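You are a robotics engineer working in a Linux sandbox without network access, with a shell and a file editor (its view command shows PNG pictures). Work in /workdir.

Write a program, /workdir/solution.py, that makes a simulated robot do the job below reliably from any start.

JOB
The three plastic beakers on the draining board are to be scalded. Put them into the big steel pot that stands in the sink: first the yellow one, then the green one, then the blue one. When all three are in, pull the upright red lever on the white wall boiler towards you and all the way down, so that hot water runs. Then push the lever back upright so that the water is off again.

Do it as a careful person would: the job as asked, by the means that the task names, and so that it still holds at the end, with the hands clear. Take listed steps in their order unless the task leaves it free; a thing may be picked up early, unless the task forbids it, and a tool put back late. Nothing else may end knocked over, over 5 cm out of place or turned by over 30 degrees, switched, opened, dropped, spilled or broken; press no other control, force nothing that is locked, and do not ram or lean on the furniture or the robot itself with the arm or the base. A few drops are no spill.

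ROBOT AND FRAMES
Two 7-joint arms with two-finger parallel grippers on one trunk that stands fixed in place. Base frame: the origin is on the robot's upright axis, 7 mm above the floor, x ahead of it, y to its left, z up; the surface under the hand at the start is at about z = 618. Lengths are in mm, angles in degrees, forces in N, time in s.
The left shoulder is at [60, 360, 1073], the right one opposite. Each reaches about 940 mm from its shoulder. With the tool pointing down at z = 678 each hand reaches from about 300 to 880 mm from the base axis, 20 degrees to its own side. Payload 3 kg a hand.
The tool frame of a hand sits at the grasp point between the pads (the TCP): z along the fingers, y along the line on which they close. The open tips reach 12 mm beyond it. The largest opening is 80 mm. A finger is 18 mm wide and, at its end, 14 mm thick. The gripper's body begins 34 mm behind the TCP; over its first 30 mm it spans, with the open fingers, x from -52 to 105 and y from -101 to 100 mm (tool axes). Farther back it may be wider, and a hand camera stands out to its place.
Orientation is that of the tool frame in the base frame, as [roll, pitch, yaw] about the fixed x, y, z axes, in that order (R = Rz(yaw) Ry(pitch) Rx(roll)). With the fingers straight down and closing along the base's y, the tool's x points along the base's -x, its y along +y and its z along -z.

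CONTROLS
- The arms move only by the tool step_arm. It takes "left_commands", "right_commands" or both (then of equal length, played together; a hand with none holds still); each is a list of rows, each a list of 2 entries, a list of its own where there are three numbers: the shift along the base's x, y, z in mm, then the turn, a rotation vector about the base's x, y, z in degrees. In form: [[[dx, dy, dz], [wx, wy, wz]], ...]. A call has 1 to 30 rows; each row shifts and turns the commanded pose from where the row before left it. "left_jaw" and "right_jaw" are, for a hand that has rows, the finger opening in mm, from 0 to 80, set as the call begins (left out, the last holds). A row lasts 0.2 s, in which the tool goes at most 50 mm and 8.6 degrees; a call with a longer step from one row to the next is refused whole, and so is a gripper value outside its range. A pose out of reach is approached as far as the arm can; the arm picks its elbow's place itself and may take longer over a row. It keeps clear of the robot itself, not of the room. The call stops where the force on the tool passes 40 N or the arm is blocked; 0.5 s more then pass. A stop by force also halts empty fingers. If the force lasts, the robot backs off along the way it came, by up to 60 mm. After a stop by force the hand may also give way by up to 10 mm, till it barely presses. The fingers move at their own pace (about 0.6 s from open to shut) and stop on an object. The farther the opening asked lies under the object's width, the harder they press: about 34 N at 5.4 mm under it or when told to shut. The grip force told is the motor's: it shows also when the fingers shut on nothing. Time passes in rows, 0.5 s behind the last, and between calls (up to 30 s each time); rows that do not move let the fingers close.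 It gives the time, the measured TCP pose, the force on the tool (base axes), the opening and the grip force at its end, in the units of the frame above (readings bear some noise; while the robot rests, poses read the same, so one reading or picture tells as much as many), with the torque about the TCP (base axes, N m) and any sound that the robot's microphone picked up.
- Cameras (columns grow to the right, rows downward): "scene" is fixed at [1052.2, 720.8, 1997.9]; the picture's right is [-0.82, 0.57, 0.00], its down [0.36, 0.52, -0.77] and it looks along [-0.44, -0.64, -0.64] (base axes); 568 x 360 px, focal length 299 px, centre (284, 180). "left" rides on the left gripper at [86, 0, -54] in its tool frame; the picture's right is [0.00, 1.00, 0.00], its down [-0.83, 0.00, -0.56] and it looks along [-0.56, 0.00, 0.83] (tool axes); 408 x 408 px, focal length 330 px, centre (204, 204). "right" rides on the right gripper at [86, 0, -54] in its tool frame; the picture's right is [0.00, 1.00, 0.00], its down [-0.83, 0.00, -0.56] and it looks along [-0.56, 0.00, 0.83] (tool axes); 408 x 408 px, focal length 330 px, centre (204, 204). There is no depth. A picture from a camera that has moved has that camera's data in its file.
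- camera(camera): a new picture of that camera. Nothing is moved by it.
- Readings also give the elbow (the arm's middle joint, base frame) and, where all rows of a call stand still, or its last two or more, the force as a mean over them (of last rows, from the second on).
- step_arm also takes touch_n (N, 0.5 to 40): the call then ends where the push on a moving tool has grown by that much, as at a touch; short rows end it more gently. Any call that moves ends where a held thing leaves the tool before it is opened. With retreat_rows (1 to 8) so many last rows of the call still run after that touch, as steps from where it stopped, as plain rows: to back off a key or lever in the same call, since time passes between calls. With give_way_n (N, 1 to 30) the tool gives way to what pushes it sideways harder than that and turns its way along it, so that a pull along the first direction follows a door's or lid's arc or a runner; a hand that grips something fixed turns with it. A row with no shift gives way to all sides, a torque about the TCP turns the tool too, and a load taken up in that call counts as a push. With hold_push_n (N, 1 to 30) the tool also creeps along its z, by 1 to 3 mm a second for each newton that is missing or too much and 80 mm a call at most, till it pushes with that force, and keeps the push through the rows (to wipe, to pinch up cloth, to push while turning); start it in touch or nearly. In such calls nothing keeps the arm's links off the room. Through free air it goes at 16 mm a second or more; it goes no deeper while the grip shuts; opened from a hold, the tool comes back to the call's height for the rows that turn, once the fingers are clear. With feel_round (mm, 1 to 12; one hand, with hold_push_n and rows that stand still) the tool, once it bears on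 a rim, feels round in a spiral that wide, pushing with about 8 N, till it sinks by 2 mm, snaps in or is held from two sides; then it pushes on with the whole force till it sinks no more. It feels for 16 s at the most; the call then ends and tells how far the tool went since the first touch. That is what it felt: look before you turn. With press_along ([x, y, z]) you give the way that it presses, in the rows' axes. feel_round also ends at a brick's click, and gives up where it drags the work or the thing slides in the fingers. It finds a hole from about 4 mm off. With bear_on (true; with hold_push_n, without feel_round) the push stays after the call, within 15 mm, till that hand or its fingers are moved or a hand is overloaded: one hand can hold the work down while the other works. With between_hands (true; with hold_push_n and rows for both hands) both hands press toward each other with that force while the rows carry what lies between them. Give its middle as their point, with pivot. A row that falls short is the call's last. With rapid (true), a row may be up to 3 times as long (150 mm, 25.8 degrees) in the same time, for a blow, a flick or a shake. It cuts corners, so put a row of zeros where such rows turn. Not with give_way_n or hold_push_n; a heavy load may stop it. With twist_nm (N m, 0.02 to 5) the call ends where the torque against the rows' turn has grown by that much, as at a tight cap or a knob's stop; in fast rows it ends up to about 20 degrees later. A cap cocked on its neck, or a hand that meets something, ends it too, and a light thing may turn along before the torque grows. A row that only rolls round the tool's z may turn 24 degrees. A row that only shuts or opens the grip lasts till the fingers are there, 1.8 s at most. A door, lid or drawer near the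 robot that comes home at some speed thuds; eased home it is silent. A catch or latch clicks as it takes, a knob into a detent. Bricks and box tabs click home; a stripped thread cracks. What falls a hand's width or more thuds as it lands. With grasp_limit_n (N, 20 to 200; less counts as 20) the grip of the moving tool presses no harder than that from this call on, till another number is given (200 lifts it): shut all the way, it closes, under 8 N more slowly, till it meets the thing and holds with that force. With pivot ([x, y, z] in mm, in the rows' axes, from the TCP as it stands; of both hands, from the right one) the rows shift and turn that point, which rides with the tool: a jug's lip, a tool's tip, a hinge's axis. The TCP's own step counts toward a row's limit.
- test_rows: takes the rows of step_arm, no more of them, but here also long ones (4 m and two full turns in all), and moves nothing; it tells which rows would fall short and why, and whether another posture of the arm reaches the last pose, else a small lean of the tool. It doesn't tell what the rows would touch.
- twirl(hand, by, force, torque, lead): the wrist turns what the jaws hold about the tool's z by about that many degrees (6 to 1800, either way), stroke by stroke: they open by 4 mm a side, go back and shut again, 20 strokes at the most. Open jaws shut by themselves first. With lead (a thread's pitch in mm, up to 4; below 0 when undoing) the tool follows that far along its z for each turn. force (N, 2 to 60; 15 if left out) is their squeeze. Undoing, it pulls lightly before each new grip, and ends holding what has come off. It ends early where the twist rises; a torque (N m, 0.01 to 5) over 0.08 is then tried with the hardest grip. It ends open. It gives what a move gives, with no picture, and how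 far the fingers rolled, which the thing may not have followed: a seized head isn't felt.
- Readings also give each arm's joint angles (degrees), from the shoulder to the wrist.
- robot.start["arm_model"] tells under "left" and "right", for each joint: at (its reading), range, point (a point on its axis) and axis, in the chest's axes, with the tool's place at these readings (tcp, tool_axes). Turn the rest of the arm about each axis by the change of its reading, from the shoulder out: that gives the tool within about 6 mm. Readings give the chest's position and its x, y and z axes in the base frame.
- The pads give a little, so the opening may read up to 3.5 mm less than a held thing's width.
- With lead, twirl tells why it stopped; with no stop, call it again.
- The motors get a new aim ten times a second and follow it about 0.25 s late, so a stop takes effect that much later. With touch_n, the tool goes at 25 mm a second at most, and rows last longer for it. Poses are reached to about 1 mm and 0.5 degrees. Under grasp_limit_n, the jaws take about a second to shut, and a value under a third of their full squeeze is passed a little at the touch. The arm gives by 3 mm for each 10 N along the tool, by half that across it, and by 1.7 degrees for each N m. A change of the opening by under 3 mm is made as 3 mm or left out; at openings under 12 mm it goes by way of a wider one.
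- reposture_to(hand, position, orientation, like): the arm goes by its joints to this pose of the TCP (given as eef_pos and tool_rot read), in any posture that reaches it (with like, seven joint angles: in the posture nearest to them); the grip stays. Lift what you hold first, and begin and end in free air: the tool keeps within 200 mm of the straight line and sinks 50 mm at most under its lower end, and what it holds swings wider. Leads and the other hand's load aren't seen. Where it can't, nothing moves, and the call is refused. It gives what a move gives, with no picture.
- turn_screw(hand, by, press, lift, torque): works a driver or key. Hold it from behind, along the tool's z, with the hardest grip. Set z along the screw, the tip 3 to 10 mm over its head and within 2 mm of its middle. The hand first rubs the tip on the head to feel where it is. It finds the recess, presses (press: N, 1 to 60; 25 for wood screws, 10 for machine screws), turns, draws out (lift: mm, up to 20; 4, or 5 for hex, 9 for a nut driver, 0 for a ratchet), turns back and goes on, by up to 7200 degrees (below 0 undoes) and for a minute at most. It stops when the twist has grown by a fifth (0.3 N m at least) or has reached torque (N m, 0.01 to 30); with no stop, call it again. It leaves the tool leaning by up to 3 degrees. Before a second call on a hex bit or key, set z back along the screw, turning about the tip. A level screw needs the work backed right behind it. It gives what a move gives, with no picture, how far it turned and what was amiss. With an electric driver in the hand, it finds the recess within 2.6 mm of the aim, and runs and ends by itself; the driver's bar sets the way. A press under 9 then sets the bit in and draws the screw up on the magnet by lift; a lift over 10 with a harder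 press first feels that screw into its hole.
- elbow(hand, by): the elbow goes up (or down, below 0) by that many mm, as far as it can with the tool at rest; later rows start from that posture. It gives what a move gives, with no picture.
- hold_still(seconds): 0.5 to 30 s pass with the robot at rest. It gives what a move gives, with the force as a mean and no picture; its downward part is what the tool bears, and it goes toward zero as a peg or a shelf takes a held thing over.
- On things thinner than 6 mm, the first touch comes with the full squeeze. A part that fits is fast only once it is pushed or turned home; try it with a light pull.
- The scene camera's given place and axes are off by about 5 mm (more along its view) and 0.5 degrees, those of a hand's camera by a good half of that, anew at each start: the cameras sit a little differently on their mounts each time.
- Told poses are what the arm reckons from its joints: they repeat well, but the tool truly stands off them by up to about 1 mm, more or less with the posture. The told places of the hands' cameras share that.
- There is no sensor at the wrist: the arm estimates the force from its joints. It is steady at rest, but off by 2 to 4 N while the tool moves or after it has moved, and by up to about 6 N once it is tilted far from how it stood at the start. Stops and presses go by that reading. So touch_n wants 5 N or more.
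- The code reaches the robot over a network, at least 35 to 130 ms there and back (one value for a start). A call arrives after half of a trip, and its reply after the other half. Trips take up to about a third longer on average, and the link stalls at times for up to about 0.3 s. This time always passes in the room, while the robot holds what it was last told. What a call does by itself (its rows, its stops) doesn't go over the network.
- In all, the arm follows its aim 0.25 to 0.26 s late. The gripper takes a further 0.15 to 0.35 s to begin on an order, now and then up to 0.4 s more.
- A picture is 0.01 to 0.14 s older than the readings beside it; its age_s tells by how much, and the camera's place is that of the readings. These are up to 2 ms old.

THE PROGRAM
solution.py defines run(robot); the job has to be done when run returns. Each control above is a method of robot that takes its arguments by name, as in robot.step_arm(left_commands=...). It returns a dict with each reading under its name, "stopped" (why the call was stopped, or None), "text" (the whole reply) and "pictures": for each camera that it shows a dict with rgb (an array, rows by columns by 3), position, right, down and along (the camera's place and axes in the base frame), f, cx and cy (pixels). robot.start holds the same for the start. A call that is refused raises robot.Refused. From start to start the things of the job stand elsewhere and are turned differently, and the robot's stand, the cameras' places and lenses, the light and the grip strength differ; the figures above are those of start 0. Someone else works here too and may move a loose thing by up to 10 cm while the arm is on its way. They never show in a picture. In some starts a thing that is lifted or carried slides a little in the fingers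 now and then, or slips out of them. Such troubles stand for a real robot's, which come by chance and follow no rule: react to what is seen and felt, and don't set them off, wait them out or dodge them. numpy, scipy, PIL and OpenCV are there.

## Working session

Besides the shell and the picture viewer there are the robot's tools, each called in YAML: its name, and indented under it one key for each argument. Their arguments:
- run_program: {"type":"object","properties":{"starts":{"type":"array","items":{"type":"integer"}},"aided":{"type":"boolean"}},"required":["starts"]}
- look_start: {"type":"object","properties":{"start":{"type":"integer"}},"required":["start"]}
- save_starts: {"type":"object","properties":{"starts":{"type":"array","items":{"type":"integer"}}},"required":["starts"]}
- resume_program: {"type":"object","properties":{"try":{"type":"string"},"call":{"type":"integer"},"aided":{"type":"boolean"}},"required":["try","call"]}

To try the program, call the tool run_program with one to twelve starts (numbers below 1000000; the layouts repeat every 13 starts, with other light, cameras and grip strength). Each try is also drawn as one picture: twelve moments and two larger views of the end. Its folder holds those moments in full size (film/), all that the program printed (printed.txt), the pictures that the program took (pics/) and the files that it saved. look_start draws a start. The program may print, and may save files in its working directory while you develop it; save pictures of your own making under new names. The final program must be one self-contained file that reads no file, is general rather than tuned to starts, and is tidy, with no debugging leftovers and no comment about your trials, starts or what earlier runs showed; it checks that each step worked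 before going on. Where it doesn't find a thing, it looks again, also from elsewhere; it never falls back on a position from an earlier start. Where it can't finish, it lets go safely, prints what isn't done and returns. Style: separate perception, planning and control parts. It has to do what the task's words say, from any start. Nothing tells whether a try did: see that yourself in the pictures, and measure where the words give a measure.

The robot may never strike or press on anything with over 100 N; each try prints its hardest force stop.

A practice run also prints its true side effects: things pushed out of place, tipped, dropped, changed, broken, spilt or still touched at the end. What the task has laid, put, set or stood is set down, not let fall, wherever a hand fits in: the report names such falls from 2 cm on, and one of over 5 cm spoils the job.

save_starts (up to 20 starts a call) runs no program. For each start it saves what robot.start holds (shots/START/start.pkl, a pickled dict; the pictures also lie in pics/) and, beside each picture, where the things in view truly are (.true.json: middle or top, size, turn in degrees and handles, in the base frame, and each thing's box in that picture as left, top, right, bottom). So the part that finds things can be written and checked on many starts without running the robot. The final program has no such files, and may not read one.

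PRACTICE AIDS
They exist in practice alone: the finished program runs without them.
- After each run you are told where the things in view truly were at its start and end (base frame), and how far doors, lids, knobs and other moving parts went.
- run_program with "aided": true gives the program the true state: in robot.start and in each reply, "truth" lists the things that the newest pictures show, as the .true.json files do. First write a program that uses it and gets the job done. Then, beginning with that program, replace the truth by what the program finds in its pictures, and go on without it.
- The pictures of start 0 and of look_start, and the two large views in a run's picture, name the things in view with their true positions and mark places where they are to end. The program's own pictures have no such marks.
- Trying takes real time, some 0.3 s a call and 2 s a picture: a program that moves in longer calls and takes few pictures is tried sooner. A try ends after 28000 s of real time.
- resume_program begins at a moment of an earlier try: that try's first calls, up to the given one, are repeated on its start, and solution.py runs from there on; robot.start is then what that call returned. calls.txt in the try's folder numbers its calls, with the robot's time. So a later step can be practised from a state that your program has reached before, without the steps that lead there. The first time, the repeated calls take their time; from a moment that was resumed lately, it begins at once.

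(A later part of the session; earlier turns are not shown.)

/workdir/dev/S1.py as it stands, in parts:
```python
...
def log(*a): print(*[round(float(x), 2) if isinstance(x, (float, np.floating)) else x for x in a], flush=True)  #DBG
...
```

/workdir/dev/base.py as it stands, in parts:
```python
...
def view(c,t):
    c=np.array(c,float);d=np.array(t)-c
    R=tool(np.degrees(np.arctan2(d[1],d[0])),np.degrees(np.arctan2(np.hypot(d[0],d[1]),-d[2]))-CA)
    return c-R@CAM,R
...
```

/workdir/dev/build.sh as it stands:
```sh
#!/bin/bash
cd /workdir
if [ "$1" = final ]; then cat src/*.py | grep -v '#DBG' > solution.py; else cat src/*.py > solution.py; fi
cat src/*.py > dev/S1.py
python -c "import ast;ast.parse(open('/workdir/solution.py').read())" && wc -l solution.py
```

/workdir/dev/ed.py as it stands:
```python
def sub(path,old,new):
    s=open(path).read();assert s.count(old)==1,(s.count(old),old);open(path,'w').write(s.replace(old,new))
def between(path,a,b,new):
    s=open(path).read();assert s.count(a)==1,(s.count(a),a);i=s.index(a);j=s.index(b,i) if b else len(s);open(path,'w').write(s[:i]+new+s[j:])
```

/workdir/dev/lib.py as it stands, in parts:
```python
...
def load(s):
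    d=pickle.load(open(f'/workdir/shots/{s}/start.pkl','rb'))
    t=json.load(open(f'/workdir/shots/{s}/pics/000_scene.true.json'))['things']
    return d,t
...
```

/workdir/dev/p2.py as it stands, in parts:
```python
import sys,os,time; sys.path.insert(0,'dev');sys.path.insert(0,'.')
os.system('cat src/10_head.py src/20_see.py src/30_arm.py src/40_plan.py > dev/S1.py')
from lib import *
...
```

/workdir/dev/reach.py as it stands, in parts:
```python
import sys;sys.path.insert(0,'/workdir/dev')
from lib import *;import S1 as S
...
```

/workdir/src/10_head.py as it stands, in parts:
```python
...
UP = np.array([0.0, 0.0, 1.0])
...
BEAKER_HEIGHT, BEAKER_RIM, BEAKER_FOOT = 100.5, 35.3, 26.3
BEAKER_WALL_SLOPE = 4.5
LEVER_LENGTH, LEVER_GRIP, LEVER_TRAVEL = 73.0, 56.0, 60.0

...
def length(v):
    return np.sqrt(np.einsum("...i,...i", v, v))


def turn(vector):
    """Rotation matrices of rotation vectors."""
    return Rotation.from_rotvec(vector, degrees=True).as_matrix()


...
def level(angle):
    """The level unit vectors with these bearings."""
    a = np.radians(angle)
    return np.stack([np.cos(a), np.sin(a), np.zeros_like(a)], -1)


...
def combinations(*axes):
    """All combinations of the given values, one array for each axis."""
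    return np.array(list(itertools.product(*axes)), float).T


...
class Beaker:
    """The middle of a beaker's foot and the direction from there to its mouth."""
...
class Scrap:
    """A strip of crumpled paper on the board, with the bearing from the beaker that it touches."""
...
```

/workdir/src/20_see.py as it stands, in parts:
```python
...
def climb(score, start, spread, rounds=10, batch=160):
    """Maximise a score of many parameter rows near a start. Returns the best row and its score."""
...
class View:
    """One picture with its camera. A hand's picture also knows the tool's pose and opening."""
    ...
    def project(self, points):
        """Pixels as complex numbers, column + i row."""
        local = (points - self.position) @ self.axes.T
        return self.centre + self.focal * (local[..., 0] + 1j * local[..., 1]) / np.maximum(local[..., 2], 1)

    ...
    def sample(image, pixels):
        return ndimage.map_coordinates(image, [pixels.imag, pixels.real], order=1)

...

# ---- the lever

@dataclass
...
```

run_program:
  starts: [0,2,3,5,8,15,27,84]
  aided: true

```text
start 0: the program ran to its end; ended at 114 s after 51 calls; force stops 0; side effects: none; picture: runs/028_start0/film.png
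truly, at the start (base frame, mm): beaker middle [612.0, -166.0, 939.0], turned -1.0 degrees; stock pot top [809.0, -373.0, 628.0], turned -1.0 degrees; beaker middle [594.0, -41.0, 939.0], turned -1.0 degrees; beaker middle [608.0, 387.0, 939.0], turned -73.0 degrees; boiler tap middle [790.0, -292.0, 1480.0], turned to 0.0 degrees (shut 0.0, open 60.0); pot sink mixer spout middle [981.0, -321.0, 1263.0], turned to -18.0 degrees (shut -80.0, open 80.0); wiper paper roll middle [861.0, 285.0, 991.0], turned -1.0 degrees
truly, at the end (base frame, mm): beaker middle [612.0, -166.0, 939.0], turned -1.0 degrees; beaker middle [594.0, -41.0, 939.0], turned -1.0 degrees; beaker middle [608.0, 387.0, 939.0], turned -73.0 degrees; boiler tap middle [790.0, -292.0, 1480.0], turned to 0.0 degrees (shut 0.0, open 60.0); wiper paper roll middle [861.0, 285.0, 991.0], turned -1.0 degrees; big paper towel middle [723.0, 702.0, 897.0], its own corners [[580.0, 449.0, 901.0], [898.0, 465.0, 903.0], [862.0, 950.0, 917.0], [549.0, 939.0, 912.0]], 100% lying open; torn paper towel middle [649.0, 173.0, 895.0], its own corners [[542.0, 18.0, 897.0], [751.0, 12.0, 890.0], [756.0, 326.0, 916.0], [548.0, 334.0, 891.0]], 100% lying open; carton flap middle [1058.0, 261.0, 1079.0], turned to 28.0 degrees (shut 0.0, open 170.0)
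truly, parts that move: boiler tap turns from 0 (shut) to 60 (open) degrees: 0 at the start, 0 to 0 on the way, 0 at the end; pot sink mixer spout turns from -80 (shut) to 80 (open) degrees: -18 at the start, -18 to -18 on the way, -18 at the end; pot sink hot tap turns from 0 (shut) to 120 (open) degrees: 0 at the start, 0 to 0 on the way, 0 at the end; pot sink cold tap turns from 0 (shut) to 120 (open) degrees: 0 at the start, 0 to 0 on the way, 0 at the end; carton flap turns from 0 (shut) to 170 (open) degrees: 4 at the start, 4 to 28 on the way, 28 at the end; carton flap turns from 0 (shut) to 170 (open) degrees: 4 at the start, 4 to 4 on the way, 4 at the end; carton flap turns from 0 (shut) to 170 (open) degrees: 12 at the start, 12 to 12 on the way, 12 at the end; carton flap turns from 0 (shut) to 170 (open) degrees: 16 at the start, 16 to 16 on the way, 16 at the end

start 2: the program ran to its end; ended at 110 s after 50 calls; force stops 0; side effects: none; picture: runs/028_start2/film.png
truly, at the start (base frame, mm): beaker middle [665.0, -106.0, 942.0], turned 6.0 degrees; stock pot top [885.0, -287.0, 631.0], turned 6.0 degrees; beaker middle [631.0, 16.0, 942.0], turned 6.0 degrees; beaker middle [579.0, 433.0, 942.0], turned -177.0 degrees; boiler tap middle [857.0, -209.0, 1484.0], turned to 0.0 degrees (shut 0.0, open 60.0); boiler power key middle [944.0, -263.0, 1454.0], slid to -0.0 (shut 0.0, open 2.0); wiper paper roll middle [856.0, 372.0, 994.0], turned 6.0 degrees; torn paper towel middle [660.0, 235.0, 899.0], its own corners [[572.0, 68.0, 900.0], [781.0, 88.0, 893.0], [747.0, 399.0, 920.0], [539.0, 382.0, 894.0]], 100% lying open
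truly, at the end (base frame, mm): beaker middle [665.0, -106.0, 942.0], turned 6.0 degrees; stock pot top [885.0, -287.0, 631.0], turned 6.0 degrees; beaker middle [634.0, 15.0, 942.0], turned 1.0 degrees; beaker middle [579.0, 433.0, 942.0], turned -177.0 degrees; boiler tap middle [857.0, -209.0, 1484.0], turned to 0.0 degrees (shut 0.0, open 60.0); wiper paper roll middle [856.0, 372.0, 994.0], turned 6.0 degrees; big paper towel middle [668.0, 769.0, 900.0], its own corners [[557.0, 500.0, 904.0], [871.0, 556.0, 906.0], [776.0, 1032.0, 921.0], [466.0, 983.0, 915.0]], 100% lying open; torn paper towel middle [660.0, 235.0, 899.0], its own corners [[572.0, 68.0, 900.0], [781.0, 88.0, 893.0], [747.0, 400.0, 920.0], [539.0, 382.0, 894.0]], 100% lying open
truly, parts that move: boiler tap turns from 0 (shut) to 60 (open) degrees: 0 at the start, 0 to 0 on the way, 0 at the end; boiler power key slides from 0 (shut) to 2 (open) mm: -0 at the start, -0 to -0 on the way, -0 at the end; pot sink mixer spout turns from -80 (shut) to 80 (open) degrees: -18 at the start, -18 to -18 on the way, -18 at the end; pot sink cold tap turns from 0 (shut) to 120 (open) degrees: 0 at the start, 0 to 0 on the way, 0 at the end; carton flap turns from 0 (shut) to 170 (open) degrees: 4 at the start, 4 to 10 on the way, 10 at the end; carton flap turns from 0 (shut) to 170 (open) degrees: 4 at the start, 4 to 4 on the way, 4 at the end; carton flap turns from 0 (shut) to 170 (open) degrees: 12 at the start, 12 to 12 on the way, 12 at the end; carton flap turns from 0 (shut) to 170 (open) degrees: 16 at the start, 16 to 16 on the way, 16 at the end

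start 3: the program ran to its end; ended at 116 s after 50 calls; force stops 0; side effects: none; picture: runs/028_start3/film.png
truly, at the start (base frame, mm): beaker middle [576.0, 188.0, 952.0], turned -4.0 degrees; stock pot top [760.0, -30.0, 642.0], turned -4.0 degrees; beaker middle [566.0, 314.0, 953.0], turned -4.0 degrees; beaker middle [669.0, 750.0, 952.0], turned 20.0 degrees; boiler tap middle [747.0, 51.0, 1494.0], turned to 0.0 degrees (shut 0.0, open 60.0); paper scrap middle [656.0, 309.0, 915.0], its own corners [[724.0, 283.0, 917.0], [719.0, 329.0, 921.0], [592.0, 323.0, 913.0], [613.0, 295.0, 902.0]], 48% lying open; torn paper towel middle [634.0, 524.0, 909.0], its own corners [[517.0, 376.0, 910.0], [726.0, 358.0, 904.0], [749.0, 670.0, 930.0], [542.0, 691.0, 905.0]], 100% lying open
truly, at the end (base frame, mm): beaker middle [576.0, 188.0, 952.0], turned -4.0 degrees; stock pot top [760.0, -30.0, 642.0], turned -4.0 degrees; beaker middle [566.0, 314.0, 952.0], turned -4.0 degrees; beaker middle [669.0, 750.0, 952.0], turned 20.0 degrees; boiler tap middle [747.0, 51.0, 1494.0], turned to 0.0 degrees (shut 0.0, open 60.0); wiper paper roll middle [852.0, 623.0, 1005.0], turned -4.0 degrees; big paper towel middle [739.0, 1048.0, 911.0], its own corners [[582.0, 803.0, 915.0], [900.0, 801.0, 917.0], [893.0, 1287.0, 931.0], [580.0, 1295.0, 926.0]], 100% lying open; torn paper towel middle [634.0, 524.0, 909.0], its own corners [[517.0, 376.0, 910.0], [726.0, 358.0, 904.0], [749.0, 670.0, 930.0], [542.0, 691.0, 905.0]], 100% lying open; carton flap middle [1047.0, 522.0, 1084.0], turned to 10.0 degrees (shut 0.0, open 170.0); small carton middle [1047.0, 553.0, 990.0], turned 0.0 degrees
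truly, parts that move: boiler tap turns from 0 (shut) to 60 (open) degrees: 0 at the start, 0 to 0 on the way, 0 at the end; pot sink cold tap turns from 0 (shut) to 120 (open) degrees: 0 at the start, 0 to 0 on the way, 0 at the end; pot sink mixer spout turns from -80 (shut) to 80 (open) degrees: -18 at the start, -18 to -18 on the way, -18 at the end; boiler power key slides from 0 (shut) to 2 (open) mm: -0 at the start, -0 to -0 on the way, -0 at the end; carton flap turns from 0 (shut) to 170 (open) degrees: 16 at the start, 10 to 16 on the way, 10 at the end; carton flap turns from 0 (shut) to 170 (open) degrees: 16 at the start, 16 to 16 on the way, 16 at the end; carton flap turns from 0 (shut) to 170 (open) degrees: 10 at the start, 10 to 10 on the way, 10 at the end

start 5: the program ran to its end; ended at 111 s after 49 calls; force stops 0; side effects: none; picture: runs/028_start5/film.png
truly, at the start (base frame, mm): beaker middle [620.0, -210.0, 948.0], turned -3.0 degrees; stock pot top [808.0, -425.0, 637.0], turned -3.0 degrees; beaker middle [608.0, -84.0, 948.0], turned -4.0 degrees; beaker middle [712.0, 333.0, 948.0], turned 169.0 degrees; boiler tap middle [793.0, -343.0, 1490.0], turned to 0.0 degrees (shut 0.0, open 60.0); pot sink mixer spout middle [982.0, -381.0, 1272.0], turned to -18.0 degrees (shut -80.0, open 80.0)
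truly, at the end (base frame, mm): beaker middle [620.0, -210.0, 948.0], turned -3.0 degrees; beaker middle [608.0, -84.0, 948.0], turned -3.0 degrees; beaker middle [712.0, 333.0, 948.0], turned 169.0 degrees; boiler tap middle [793.0, -343.0, 1490.0], turned to 0.0 degrees (shut 0.0, open 60.0); wiper paper roll middle [889.0, 230.0, 1000.0], turned -3.0 degrees; big paper towel middle [769.0, 653.0, 906.0], its own corners [[616.0, 406.0, 910.0], [934.0, 409.0, 912.0], [919.0, 894.0, 927.0], [606.0, 898.0, 921.0]], 100% lying open; carton flap middle [1085.0, 197.0, 1088.0], turned to 28.0 degrees (shut 0.0, open 170.0); torn paper towel middle [672.0, 127.0, 905.0], its own corners [[558.0, -23.0, 906.0], [767.0, -37.0, 899.0], [785.0, 275.0, 926.0], [578.0, 293.0, 900.0]], 100% lying open; carton flap middle [1086.0, 132.0, 1079.0], turned to 10.0 degrees (shut 0.0, open 170.0); small carton middle [1085.0, 163.0, 985.0], turned 1.0 degrees
truly, parts that move: boiler tap turns from 0 (shut) to 60 (open) degrees: 0 at the start, 0 to 0 on the way, 0 at the end; pot sink mixer spout turns from -80 (shut) to 80 (open) degrees: -18 at the start, -18 to -18 on the way, -18 at the end; pot sink hot tap turns from 0 (shut) to 120 (open) degrees: 0 at the start, 0 to 0 on the way, 0 at the end; pot sink cold tap turns from 0 (shut) to 120 (open) degrees: 0 at the start, 0 to 0 on the way, 0 at the end; carton flap turns from 0 (shut) to 170 (open) degrees: 4 at the start, 4 to 16 on the way, 16 at the end; carton flap turns from 0 (shut) to 170 (open) degrees: 4 at the start, 4 to 4 on the way, 4 at the end; carton flap turns from 0 (shut) to 170 (open) degrees: 12 at the start, 12 to 12 on the way, 12 at the end; carton flap turns from 0 (shut) to 170 (open) degrees: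 16 at the start, 16 to 16 on the way, 16 at the end

start 8: the program ran to its end; ended at 120 s after 53 calls; force stops 0; side effects: none; picture: runs/028_start8/film.png
truly, at the start (base frame, mm): beaker middle [283.0, -548.0, 945.0], turned -40.0 degrees; stock pot top [303.0, -832.0, 634.0], turned -40.0 degrees; beaker middle [348.0, -440.0, 945.0], turned -40.0 degrees; beaker middle [679.0, -149.0, 945.0], turned -157.0 degrees; boiler tap middle [340.0, -758.0, 1487.0], turned to 0.0 degrees (shut 0.0, open 60.0); wiper paper roll middle [762.0, -358.0, 997.0], turned -40.0 degrees; torn paper towel middle [527.0, -309.0, 902.0], its own corners [[345.0, -361.0, 903.0], [503.0, -498.0, 896.0], [706.0, -259.0, 923.0], [550.0, -121.0, 897.0]], 100% lying open; carton flap middle [860.0, -554.0, 1076.0], turned to 10.0 degrees (shut 0.0, open 170.0); carton flap middle [899.0, -501.0, 1085.0], turned to 28.0 degrees (shut 0.0, open 170.0); carton flap middle [807.0, -625.0, 1079.0], turned to 6.0 degrees (shut 0.0, open 170.0); carton flap middle [764.0, -671.0, 1084.0], turned to 16.0 degrees (shut 0.0, open 170.0); paper scrap middle [419.0, -497.0, 907.0], its own corners [[458.0, -557.0, 910.0], [481.0, -517.0, 914.0], [375.0, -447.0, 906.0], [375.0, -483.0, 895.0]], 48% lying open
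truly, at the end (base frame, mm): beaker middle [283.0, -548.0, 945.0], turned -40.0 degrees; stock pot top [303.0, -832.0, 634.0], turned -40.0 degrees; beaker middle [348.0, -440.0, 945.0], turned -40.0 degrees; beaker middle [679.0, -149.0, 945.0], turned -157.0 degrees; boiler tap middle [340.0, -758.0, 1487.0], turned to 0.0 degrees (shut 0.0, open 60.0); wiper paper roll middle [762.0, -358.0, 997.0], turned -40.0 degrees; big paper towel middle [920.0, 53.0, 903.0], its own corners [[649.0, -53.0, 907.0], [905.0, -242.0, 909.0], [1185.0, 155.0, 923.0], [936.0, 346.0, 918.0]], 100% lying open; carton flap middle [899.0, -501.0, 1085.0], turned to 28.0 degrees (shut 0.0, open 170.0); torn paper towel middle [527.0, -309.0, 902.0], its own corners [[345.0, -361.0, 903.0], [503.0, -498.0, 896.0], [706.0, -259.0, 923.0], [550.0, -121.0, 897.0]], 100% lying open; carton flap middle [860.0, -554.0, 1076.0], turned to 10.0 degrees (shut 0.0, open 170.0); small carton middle [879.0, -529.0, 982.0], turned -36.0 degrees
truly, parts that move: boiler tap turns from 0 (shut) to 60 (open) degrees: 0 at the start, 0 to 0 on the way, 0 at the end; carton flap turns from 0 (shut) to 170 (open) degrees: 10 at the start, 10 to 10 on the way, 10 at the end; carton flap turns from 0 (shut) to 170 (open) degrees: 28 at the start, 28 to 28 on the way, 28 at the end; carton flap turns from 0 (shut) to 170 (open) degrees: 6 at the start, 6 to 6 on the way, 6 at the end; carton flap turns from 0 (shut) to 170 (open) degrees: 16 at the start, 16 to 16 on the way, 16 at the end; boiler power key slides from 0 (shut) to 2 (open) mm: -0 at the start, -0 to -0 on the way, -0 at the end; pot sink mixer spout turns from -80 (shut) to 80 (open) degrees: -18 at the start, -18 to -18 on the way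, -18 at the end; pot sink hot tap turns from 0 (shut) to 120 (open) degrees: 0 at the start, 0 to 0 on the way, 0 at the end

start 15: the program ran to its end; ended at 118 s after 52 calls; force stops 0; side effects: none; picture: runs/028_start15/film.png
truly, at the start (base frame, mm): beaker middle [434.0, -577.0, 947.0], turned -39.0 degrees; stock pot top [462.0, -860.0, 636.0], turned -39.0 degrees; beaker middle [496.0, -467.0, 947.0], turned -39.0 degrees; beaker middle [755.0, -134.0, 947.0], turned 138.0 degrees; boiler tap middle [497.0, -785.0, 1489.0], turned to 0.0 degrees (shut 0.0, open 60.0); torn paper towel middle [672.0, -332.0, 904.0], its own corners [[491.0, -388.0, 905.0], [653.0, -521.0, 898.0], [849.0, -277.0, 925.0], [690.0, -143.0, 899.0]], 100% lying open; paper scrap middle [568.0, -522.0, 909.0], its own corners [[609.0, -581.0, 912.0], [631.0, -541.0, 916.0], [524.0, -474.0, 908.0], [525.0, -509.0, 897.0]], 48% lying open; microwave door middle [546.0, 621.0, 1645.0], turned to 0.0 degrees (shut 0.0, open 95.0)
truly, at the end (base frame, mm): beaker middle [434.0, -577.0, 947.0], turned -39.0 degrees; stock pot top [462.0, -860.0, 636.0], turned -39.0 degrees; beaker middle [498.0, -469.0, 947.0], turned -43.0 degrees; beaker middle [755.0, -134.0, 947.0], turned 138.0 degrees; boiler tap middle [497.0, -785.0, 1489.0], turned to 0.0 degrees (shut 0.0, open 60.0); wiper paper roll middle [908.0, -374.0, 999.0], turned -39.0 degrees; torn paper towel middle [672.0, -332.0, 904.0], its own corners [[491.0, -388.0, 905.0], [653.0, -521.0, 898.0], [849.0, -277.0, 925.0], [690.0, -143.0, 899.0]], 100% lying open; big paper towel middle [1055.0, 40.0, 905.0], its own corners [[787.0, -72.0, 909.0], [1048.0, -254.0, 911.0], [1317.0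, 150.0, 926.0], [1063.0, 334.0, 920.0]], 100% lying open; microwave door middle [546.0, 621.0, 1645.0], turned to 0.0 degrees (shut 0.0, open 95.0)
truly, parts that move: boiler tap turns from 0 (shut) to 60 (open) degrees: 0 at the start, 0 to 0 on the way, 0 at the end; microwave door turns from 0 (shut) to 95 (open) degrees: 0 at the start, 0 to 0 on the way, 0 at the end; pot sink hot tap turns from 0 (shut) to 120 (open) degrees: 0 at the start, 0 to 0 on the way, 0 at the end; pot sink mixer spout turns from -80 (shut) to 80 (open) degrees: -18 at the start, -18 to -18 on the way, -18 at the end; pot sink cold tap turns from 0 (shut) to 120 (open) degrees: 0 at the start, 0 to 0 on the way, 0 at the end

start 27: the program ran to its end; ended at 109 s after 48 calls; force stops 0; side effects: none; picture: runs/028_start27/film.png
truly, at the start (base frame, mm): beaker middle [608.0, 324.0, 940.0], turned 49.0 degrees; stock pot top [893.0, 340.0, 629.0], turned 49.0 degrees; beaker middle [501.0, 391.0, 940.0], turned 49.0 degrees; beaker middle [231.0, 739.0, 940.0], turned -134.0 degrees; boiler tap middle [819.0, 378.0, 1481.0], turned to 0.0 degrees (shut 0.0, open 60.0); boiler power key middle [920.0, 398.0, 1452.0], slid to -0.0 (shut 0.0, open 2.0); paper scrap middle [559.0, 460.0, 902.0], its own corners [[620.0, 499.0, 904.0], [580.0, 523.0, 909.0], [509.0, 418.0, 901.0], [544.0, 417.0, 890.0]], 48% lying open; pot sink mixer spout middle [965.0, 505.0, 1264.0], turned to -18.0 degrees (shut -80.0, open 80.0)
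truly, at the end (base frame, mm): beaker middle [608.0, 324.0, 940.0], turned 49.0 degrees; beaker middle [501.0, 391.0, 940.0], turned 49.0 degrees; beaker middle [231.0, 739.0, 940.0], turned -134.0 degrees; boiler tap middle [819.0, 378.0, 1481.0], turned to 0.0 degrees (shut 0.0, open 60.0); wiper paper roll middle [425.0, 806.0, 992.0], turned 49.0 degrees; big paper towel middle [18.0, 970.0, 898.0], its own corners [[119.0, 697.0, 902.0], [312.0, 951.0, 904.0], [-81.0, 1237.0, 918.0], [-276.0, 991.0, 913.0]], 100% lying open; torn paper towel middle [373.0, 572.0, 897.0], its own corners [[422.0, 389.0, 899.0], [562.0, 545.0, 891.0], [326.0, 752.0, 918.0], [185.0, 598.0, 892.0]], 100% lying open; carton flap middle [623.0, 901.0, 1071.0], turned to 10.0 degrees (shut 0.0, open 170.0); small carton middle [598.0, 920.0, 977.0], turned 53.0 degrees
truly, parts that move: boiler tap turns from 0 (shut) to 60 (open) degrees: 0 at the start, 0 to 0 on the way, 0 at the end; boiler power key slides from 0 (shut) to 2 (open) mm: -0 at the start, -0 to -0 on the way, -0 at the end; pot sink mixer spout turns from -80 (shut) to 80 (open) degrees: -18 at the start, -18 to -18 on the way, -18 at the end; pot sink hot tap turns from 0 (shut) to 120 (open) degrees: 0 at the start, 0 to 0 on the way, 0 at the end; carton flap turns from 0 (shut) to 170 (open) degrees: 4 at the start, 4 to 4 on the way, 4 at the end; pot sink cold tap turns from 0 (shut) to 120 (open) degrees: 0 at the start, 0 to 0 on the way, 0 at the end; carton flap turns from 0 (shut) to 170 (open) degrees: 12 at the start, 12 to 12 on the way, 12 at the end; carton flap turns from 0 (shut) to 170 (open) degrees: 16 at the start, 16 to 16 on the way, 16 at the end

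start 84: the program ran to its end; ended at 121 s after 54 calls; force stops 0; side effects: none; picture: runs/028_start84/film.png
truly, at the start (base frame, mm): beaker middle [671.0, -129.0, 942.0], turned 0.0 degrees; stock pot top [871.0, -332.0, 631.0], turned 0.0 degrees; beaker middle [651.0, -4.0, 942.0], turned 0.0 degrees; beaker middle [745.0, 421.0, 942.0], turned -2.0 degrees; boiler tap middle [851.0, -252.0, 1484.0], turned to 0.0 degrees (shut 0.0, open 60.0)
truly, at the end (base frame, mm): beaker middle [671.0, -129.0, 942.0], turned 0.0 degrees; stock pot top [871.0, -332.0, 631.0], turned 0.0 degrees; beaker middle [651.0, -4.0, 942.0], turned 0.0 degrees; beaker middle [745.0, 421.0, 942.0], turned -2.0 degrees; boiler tap middle [851.0, -252.0, 1484.0], turned to 0.0 degrees (shut 0.0, open 60.0); wiper paper roll middle [912.0, 327.0, 994.0], turned 0.0 degrees; big paper towel middle [767.0, 741.0, 900.0], its own corners [[629.0, 486.0, 904.0], [947.0, 508.0, 906.0], [903.0, 992.0, 921.0], [589.0, 976.0, 915.0]], 100% lying open; torn paper towel middle [702.0, 211.0, 899.0], its own corners [[597.0, 54.0, 900.0], [807.0, 52.0, 893.0], [806.0, 366.0, 920.0], [598.0, 370.0, 894.0]], 100% lying open; small carton middle [1112.0, 272.0, 979.0], turned 4.0 degrees
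truly, parts that move: boiler tap turns from 0 (shut) to 60 (open) degrees: 0 at the start, 0 to 0 on the way, 0 at the end; pot sink mixer spout turns from -80 (shut) to 80 (open) degrees: -18 at the start, -18 to -18 on the way, -18 at the end; pot sink cold tap turns from 0 (shut) to 120 (open) degrees: 0 at the start, 0 to 0 on the way, 0 at the end; carton flap turns from 0 (shut) to 170 (open) degrees: 12 at the start, 12 to 12 on the way, 12 at the end; carton flap turns from 0 (shut) to 170 (open) degrees: 16 at the start, 16 to 16 on the way, 16 at the end
```

```bash
cd /workdir && for s in 0 2 3 5 8 15 27 84; do echo $s $(grep -E '^(yellow|green|blue|   scrap grip|Not|   stop)' runs/028_start$s/printed.txt | tr '\n' ';'); done; cat > dev/vm.py <<'EOF'
import sys,pickle,numpy as np
from PIL import Image,ImageDraw
def montage(ims,labels,cols,scale,out='/tmp/m.png'):
    o=[]
    for a,l in zip(ims,labels):
        im=Image.fromarray(np.asarray(a).astype(np.uint8)).convert('RGB')
        if im.size==(408,408): im=im.rotate(180)
        im=im.resize((int(im.width*scale),int(im.height*scale)),Image.LANCZOS);ImageDraw.Draw(im).text((2,im.height-12),l,fill=(255,0,255));o.append(im)
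    w=max(i.width for i in o);h=max(i.height for i in o);M=Image.new('RGB',(w*cols,h*((len(o)+cols-1)//cols)))
    for i,im in enumerate(o):M.paste(im,(i%cols*w,i//cols*h))
    M.save(out)
if __name__=='__main__':
    fs=sys.argv[3:];montage([pickle.load(open(f,'rb'))['picture']['rgb'] for f in fs],[f[5:-4] for f in fs],int(sys.argv[1]),float(sys.argv[2]))
EOF
python dev/vm.py 8 0.48 $(for s in 0 2 3 5 8 15 27 84; do echo runs/028_start$s/v0{6,7,8,9}.pkl; done)
```

```text
0 yellow 1 1 5;yellow -1 1 6;green 1 1 8;green -1 1 9; scrap grip right [94. 2.1 15. ] [ -5. -0.1 -56.8];blue 1 1 13;blue -1 1 14;
2 yellow 1 1 4;yellow -1 1 5;green 1 1 7;green -1 1 8; scrap grip left [94. 2.1 15. ] [ -4.9 -0.7 -56.8];blue 1 1 12;blue -1 1 13;
3 yellow 1 1 4;yellow -1 1 5;green 1 1 7;green -1 1 8; scrap grip left [94. 2.1 15. ] [ -5. 0.2 -56.8];blue 1 1 12;blue -1 1 13;
5 yellow 1 1 4;yellow -1 1 5;green 1 1 7;green -1 1 8; scrap grip right [94. 2.1 15. ] [ -5. 0.2 -56.8]; stop: stopped in row 1 (right hand): the held thing left the tool; the comma [699.9 -90.3 912.6] [2.2 1.2 0.2] 2.2;blue 1 1 12;blue -1 1 13;
8 yellow 1 1 4;yellow -1 1 5;green 1 1 7;green -1 1 8; scrap grip right [94. 2.1 15. ] [ -3.9 3.1 -56.8];blue 1 1 12;blue -1 1 13;
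15 yellow 1 1 4;yellow -1 1 5;green 1 1 7;green -1 1 8; scrap grip right [94. 2.1 15. ] [ -4. 3. -56.8];blue 1 1 12;blue -1 1 13;
27 yellow 1 1 4;yellow -1 1 5;green 1 1 7;green -1 1 8; scrap grip left [94. 2.1 15. ] [ -3.1 -3.9 -56.8];blue 1 1 12;blue -1 1 13;
84 yellow 1 1 4;yellow -1 1 5;green 1 1 7;green -1 1 8; scrap grip left [112. 2.7 15. ] [ 9.9 0.4 -56.1];blue 1 1 12;blue -1 1 13;
```

View /tmp/m.png

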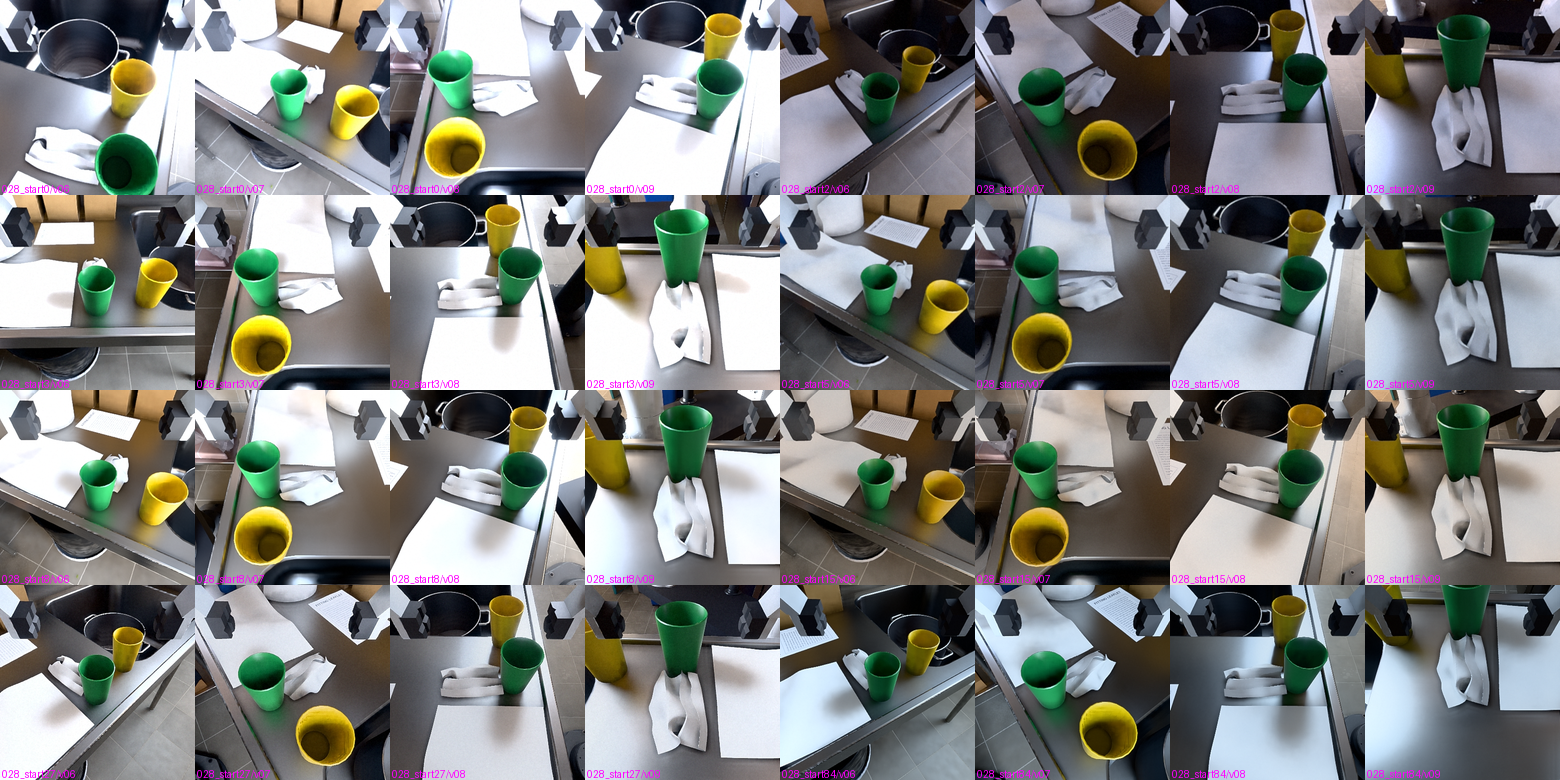

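```bash
cd /workdir && sed -n 26,42p runs/028_start5/calls.txt | tr '\n' ';'; echo; sed -n 26,42p runs/028_start3/calls.txt| tr '\n' ';'; cat > /tmp/e.py <<'EOF'
import sys;sys.path.insert(0,'/workdir/dev')
from ed import *
sub('src/20_see.py','''# ---- the lever
''','''# ---- paper at a beaker's foot

def scrap_support(view, middles, headings):
    """How much paler each strip is than the board along the duller of its flanks and its far end."""
    along, side = level(headings)[:, None], level(headings + 90)[:, None]
    light = ndimage.gaussian_filter(np.log(view.rgb.min(2) + 30), 1.5)
    run = np.linspace(-0.3, 0.4, 12)[:, None]
    borders = [(SCRAP_LENGTH * run * along + sign * SCRAP_WIDTH / 2 * side, sign * side) for sign in (-1, 1)]
    borders += [(SCRAP_LENGTH / 2 * along + SCRAP_WIDTH * (run - 0.05) * side, along)]
    supports = []
    for border, outward in borders:
        inner, outer = (view.project(middles[:, None] + 6 * UP + border + way * outward) for way in (-9, 9))
        contrast = np.tanh((view.sample(light, inner) - view.sample(light, outer)) / 0.4)
        supports.append((contrast * view.sample(view.free, inner) * view.sample(view.free, outer)).mean(-1))
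    return 0.7 * np.min(supports, 0) + 0.3 * np.mean(supports, 0)


def fit_scrap(views, beaker):
    """The likeliest scrap that runs out from the beaker's foot, and its support."""
    def middles(rows):
        return beaker.foot + rows[:, 1:2] * level(rows[:, 0]) + rows[:, 2:] * level(rows[:, 0] + 90)

    def score(rows):
        support = np.mean([scrap_support(view, middles(rows), rows[:, 0]) for view in views], 0)
        return support - 0.02 * (length(rows[:, 1:] - [touching, 0]) / 15) ** 2

    touching = BEAKER_FOOT + SCRAP_LENGTH / 2
    rows = combinations(np.arange(0, 360, 3.0), touching + np.array([-8, 0, 8, 16]), [-10, 0, 10]).T
    row, support = climb(score, rows[score(rows).argmax()], [3, 4, 4], 5, 80)
    return Scrap(middles(row[None])[0], row[0]), support


# ---- the lever
''')
sub('src/10_head.py','''LEVER_LENGTH,''','''SCRAP_LENGTH, SCRAP_WIDTH = 130.0, 60.0
LEVER_LENGTH,''')
EOF
python /tmp/e.py; dev/build.sh; cat > dev/t4.py <<'EOF'
import sys,glob;sys.path.insert(0,'/workdir/dev')
from lib import *;import S1 as S;from vm import montage
def V(f):
    k=pickle.load(open(f,'rb'));return S.View(k['picture'],k['tool'],k['opening'],k['mount'])
if __name__=='__main__':
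  for s in (0,2,3,5,8,15,27,84):
    r=f'runs/028_start{s}';o,h,B=pickle.load(open(r+'/room.pkl','rb'));fs=sorted(glob.glob(r+'/v*.pkl'))[-11:];out=f'{s:2d}'
    for c,sets in (('yellow',([1],[2])),('green',([4],[5],[4,5],[6],[7])),('blue',([9],[10]))):
        out+=' |'
        for ii in sets:
            sc,sup=S.fit_scrap([V(fs[i]) for i in ii],S.Beaker(B[c]));d=(sc.middle-B[c])@S.turn(h*S.UP)
            out+=f' {sup:.2f}'+(f'({d[0]:.0f},{d[1]:.0f},{(sc.heading-h+180)%360-180:.0f})' if c=='green' else '')
    print(out)
EOF
python dev/t4.py; python dev/vm.py 8 0.48 runs/028_start0/v11.pkl runs/028_start{2,3,5,8,15,27,84}/v10.pkl
```

```text
26 60.2 s camera;27 61.1 s step_arm;28 63.5 s step_arm;29 65.7 s step_arm;30 67.7 s step_arm;31 68.7 s step_arm;32 72.4 s step_arm;33 76.2 s step_arm;34 79.5 s step_arm;35 81.3 s step_arm;36 84.0 s step_arm;37 85.0 s step_arm;38 90.5 s step_arm;39 90.5 s camera;40 93.8 s step_arm;41 95.4 s reposture_to;42 97.7 s step_arm;
26 65.6 s step_arm;27 66.8 s reposture_to;28 66.8 s camera;29 68.4 s step_arm;30 70.7 s step_arm;31 72.9 s step_arm;32 75.4 s step_arm;33 76.4 s step_arm;34 80.1 s step_arm;35 83.9 s step_arm;36 87.3 s step_arm;37 89.0 s step_arm;38 91.8 s step_arm;39 93.2 s step_arm;40 99.6 s step_arm;41 100.6 s reposture_to;42 100.7 s camera;1645 solution.py
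 0 | 0.20 0.25 | 0.60(98,3,6) 0.30(99,0,7) 0.42(98,3,4) 0.59(80,1,7) 0.37(103,-9,4) | 0.23 0.42
 2 | 0.22 0.29 | 0.81(89,1,5) 0.41(60,-81,-59) 0.51(94,1,4) 0.75(80,-1,5) 0.33(93,-15,-12) | 0.32 0.39
 3 | 0.33 0.57 | 0.68(102,-1,5) 0.44(-78,-22,-165) 0.35(94,-1,4) 0.49(85,-1,8) 0.52(70,-78,-46) | 0.20 0.30
 5 | 0.22 0.28 | 0.68(98,3,6) 0.45(97,2,7) 0.55(98,3,7) 0.69(85,1,6) 0.38(119,1,3) | 0.35 0.44
 8 | 0.40 0.52 | 0.69(99,4,6) 0.39(96,1,7) 0.48(98,3,5) 0.75(84,0,5) 0.46(99,-22,3) | 0.29 0.32
15 | 0.31 0.56 | 0.75(90,2,3) 0.43(95,2,7) 0.57(92,2,5) 0.75(84,1,5) 0.34(91,-14,-14) | 0.25 0.16
27 | 0.37 0.56 | 0.81(91,-6,1) 0.29(54,-68,-49) 0.39(91,-6,3) 0.62(83,-6,5) 0.44(90,-9,-18) | 0.20 0.38
84 | 0.31 0.30 | 0.85(93,-0,4) 0.33(61,-65,-43) 0.36(102,0,3) 0.71(82,-1,5) 0.48(116,-7,-2) | 0.24 0.33
```

View /tmp/m.png

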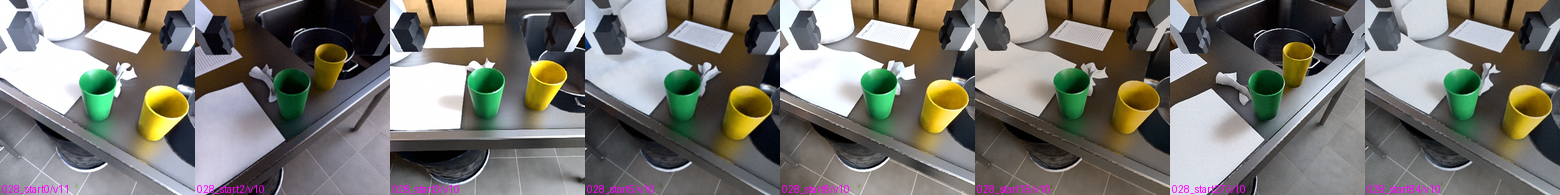

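```bash
cd /workdir && for s in 1 11 15 26 3; do grep -E 'lever' runs/021_start$s/printed.txt | cut -c1-130; done; cat dev/p2.py; python dev/vm.py 4 0.8 runs/021_start14/v1{1,2}.pkl
```

```text
lever Lever(pivot=array([ 784. , -114.6, 1467.5]), heading=5.346800359143296, angle=1.0491629097451798)
   lever 54.0 50.87 [6.2 1.4 6.7] 18.1 [48.1]
   lever 69.0 63.47 [ 8.5  2.5 12.5] 17.9 [60.0]
   lever 6.0 8.24 [-13.4  -2.4  -2.5] 17.9 [7.0]
   lever -4.5 0.83 [-22.6  -4.1  -5.8] 17.9 [-0.0]
lever Lever(pivot=array([ 784.5, -114.5, 1467.4]), heading=5.346800359143296, angle=0.8025268500550683)
lever Lever(pivot=array([ 303.9, -717.3, 1473. ]), heading=-51.07535018172039, angle=-0.05487702188228154)
   lever 54.0 51.43 [ 4.2 -1.   2.1] 18.1 [49.4]
   lever 67.5 62.82 [ 5.4 -4.7  7.2] 18.1 [60.0]
   lever 6.0 8.28 [-2.2  7.9 -1.5] 18.1 [8.0]
   lever -6.0 0.08 [-7.9 15.4 -7.2] 18.1 [-0.0]
lever Lever(pivot=array([ 304.1, -717.2, 1473. ]), heading=-51.07535018172039, angle=0.01804964312047889)
lever Lever(pivot=array([ 496.5, -785.2, 1465.3]), heading=-38.70784243493642, angle=-0.010672431808571886)
   lever 54.0 51.21 [11.6 -3.7  3.3] 18.1 [50.5]
   lever 66.0 61.17 [14.  -4.9  8. ] 18.1 [60.0]
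   lever 6.0 9.08 [-3.6 10.  -0.8] 18.1 [10.8]
   lever -6.0 -2.25 [-2.2 11.9 -1. ] 18.1 [-0.0]
lever Lever(pivot=array([ 496.8, -785.5, 1465. ]), heading=-38.70784243493642, angle=0.20956340069023044)
lever Lever(pivot=array([ 801.2,  456.5, 1466.6]), heading=44.86591585035407, angle=-0.8636397316604798)
   lever 54.0 50.46 [12.   6.1  2. ] 17.9 [50.5]
   lever 66.0 60.11 [15.5  7.   7.8] 17.9 [60.0]
   lever 6.0 10.77 [-8.7 -2.4 -3.7] 17.9 [13.2]
   lever -10.5 -2.72 [-13.1  -6.1  -4.7] 17.9 [-0.0]
lever Lever(pivot=array([ 801.8,  456.6, 1466.4]), heading=44.86591585035407, angle=-0.8466324672896776)
lever Lever(pivot=array([ 749. ,   51.9, 1468.8]), heading=-4.812542352216071, angle=0.6304582953703078)
   lever 54.0 50.36 [ 9.7 -4.1  7.7] 17.9 [52.6]
   lever 63.0 57.94 [15.3 -5.8 14.8] 17.9 [60.0]
   lever 6.0 10.4 [-12.4   5.   -1.4] 17.9 [11.0]
   lever -7.5 -0.86 [-22.4   7.7  -2.8] 17.9 [-0.0]
lever Lever(pivot=array([ 748.4,   50.9, 1468.4]), heading=-4.812542352216071, angle=0.8665135223835347)
import sys,os,time; sys.path.insert(0,'dev');sys.path.insert(0,'.')
os.system('cat src/10_head.py src/20_see.py src/30_arm.py src/40_plan.py > dev/S1.py')
from lib import *
import S1 as S
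from S1 import *
np.set_printoptions(suppress=True,precision=0,linewidth=200)
def show(tag,arm,room):
    t0=time.time();plan,c=plan_set_downs(arm,room,3);sd=SetDowns(arm,room,plan)
    print(tag,f'cost {c:.1f} t {time.time()-t0:.1f} gap',sd.gap,'r',length(plan[:,:2]),'lean',length(plan[:,3:5]),'drop',np.maximum(plan[:,5],0),'pitch',plan[:,7],'spare',arm.spare_travel(sd.q),'d',length(sd.feet-np.roll(sd.feet,1,0)),flush=True);return c
for s in map(int,sys.argv[1:]):
    d,room=true_room(S,s);arm=min((Arm(d,h) for h in HANDS),key=lambda a:length(a.shoulder-room.pot))
    if show(f'{s} {arm.name}',arm,room.without('yellow'))>2:
        for dr,st in pot_pull_options(arm,room,38): show(f'   pull {bearing(dr)-room.sink.heading:.0f} {st.cost:.1f}',arm,replace(room.without('yellow'),pot=room.pot+38*dr))
    L=Lever(room.sink.to_base(TAP_IN_SINK),room.sink.heading,0)
    print('      lever',[(h,round(st.cost,1),np.degrees(st.q)) for h in HANDS for st in [plan_lever_grip(Arm(d,h),room,L)] if st])
```

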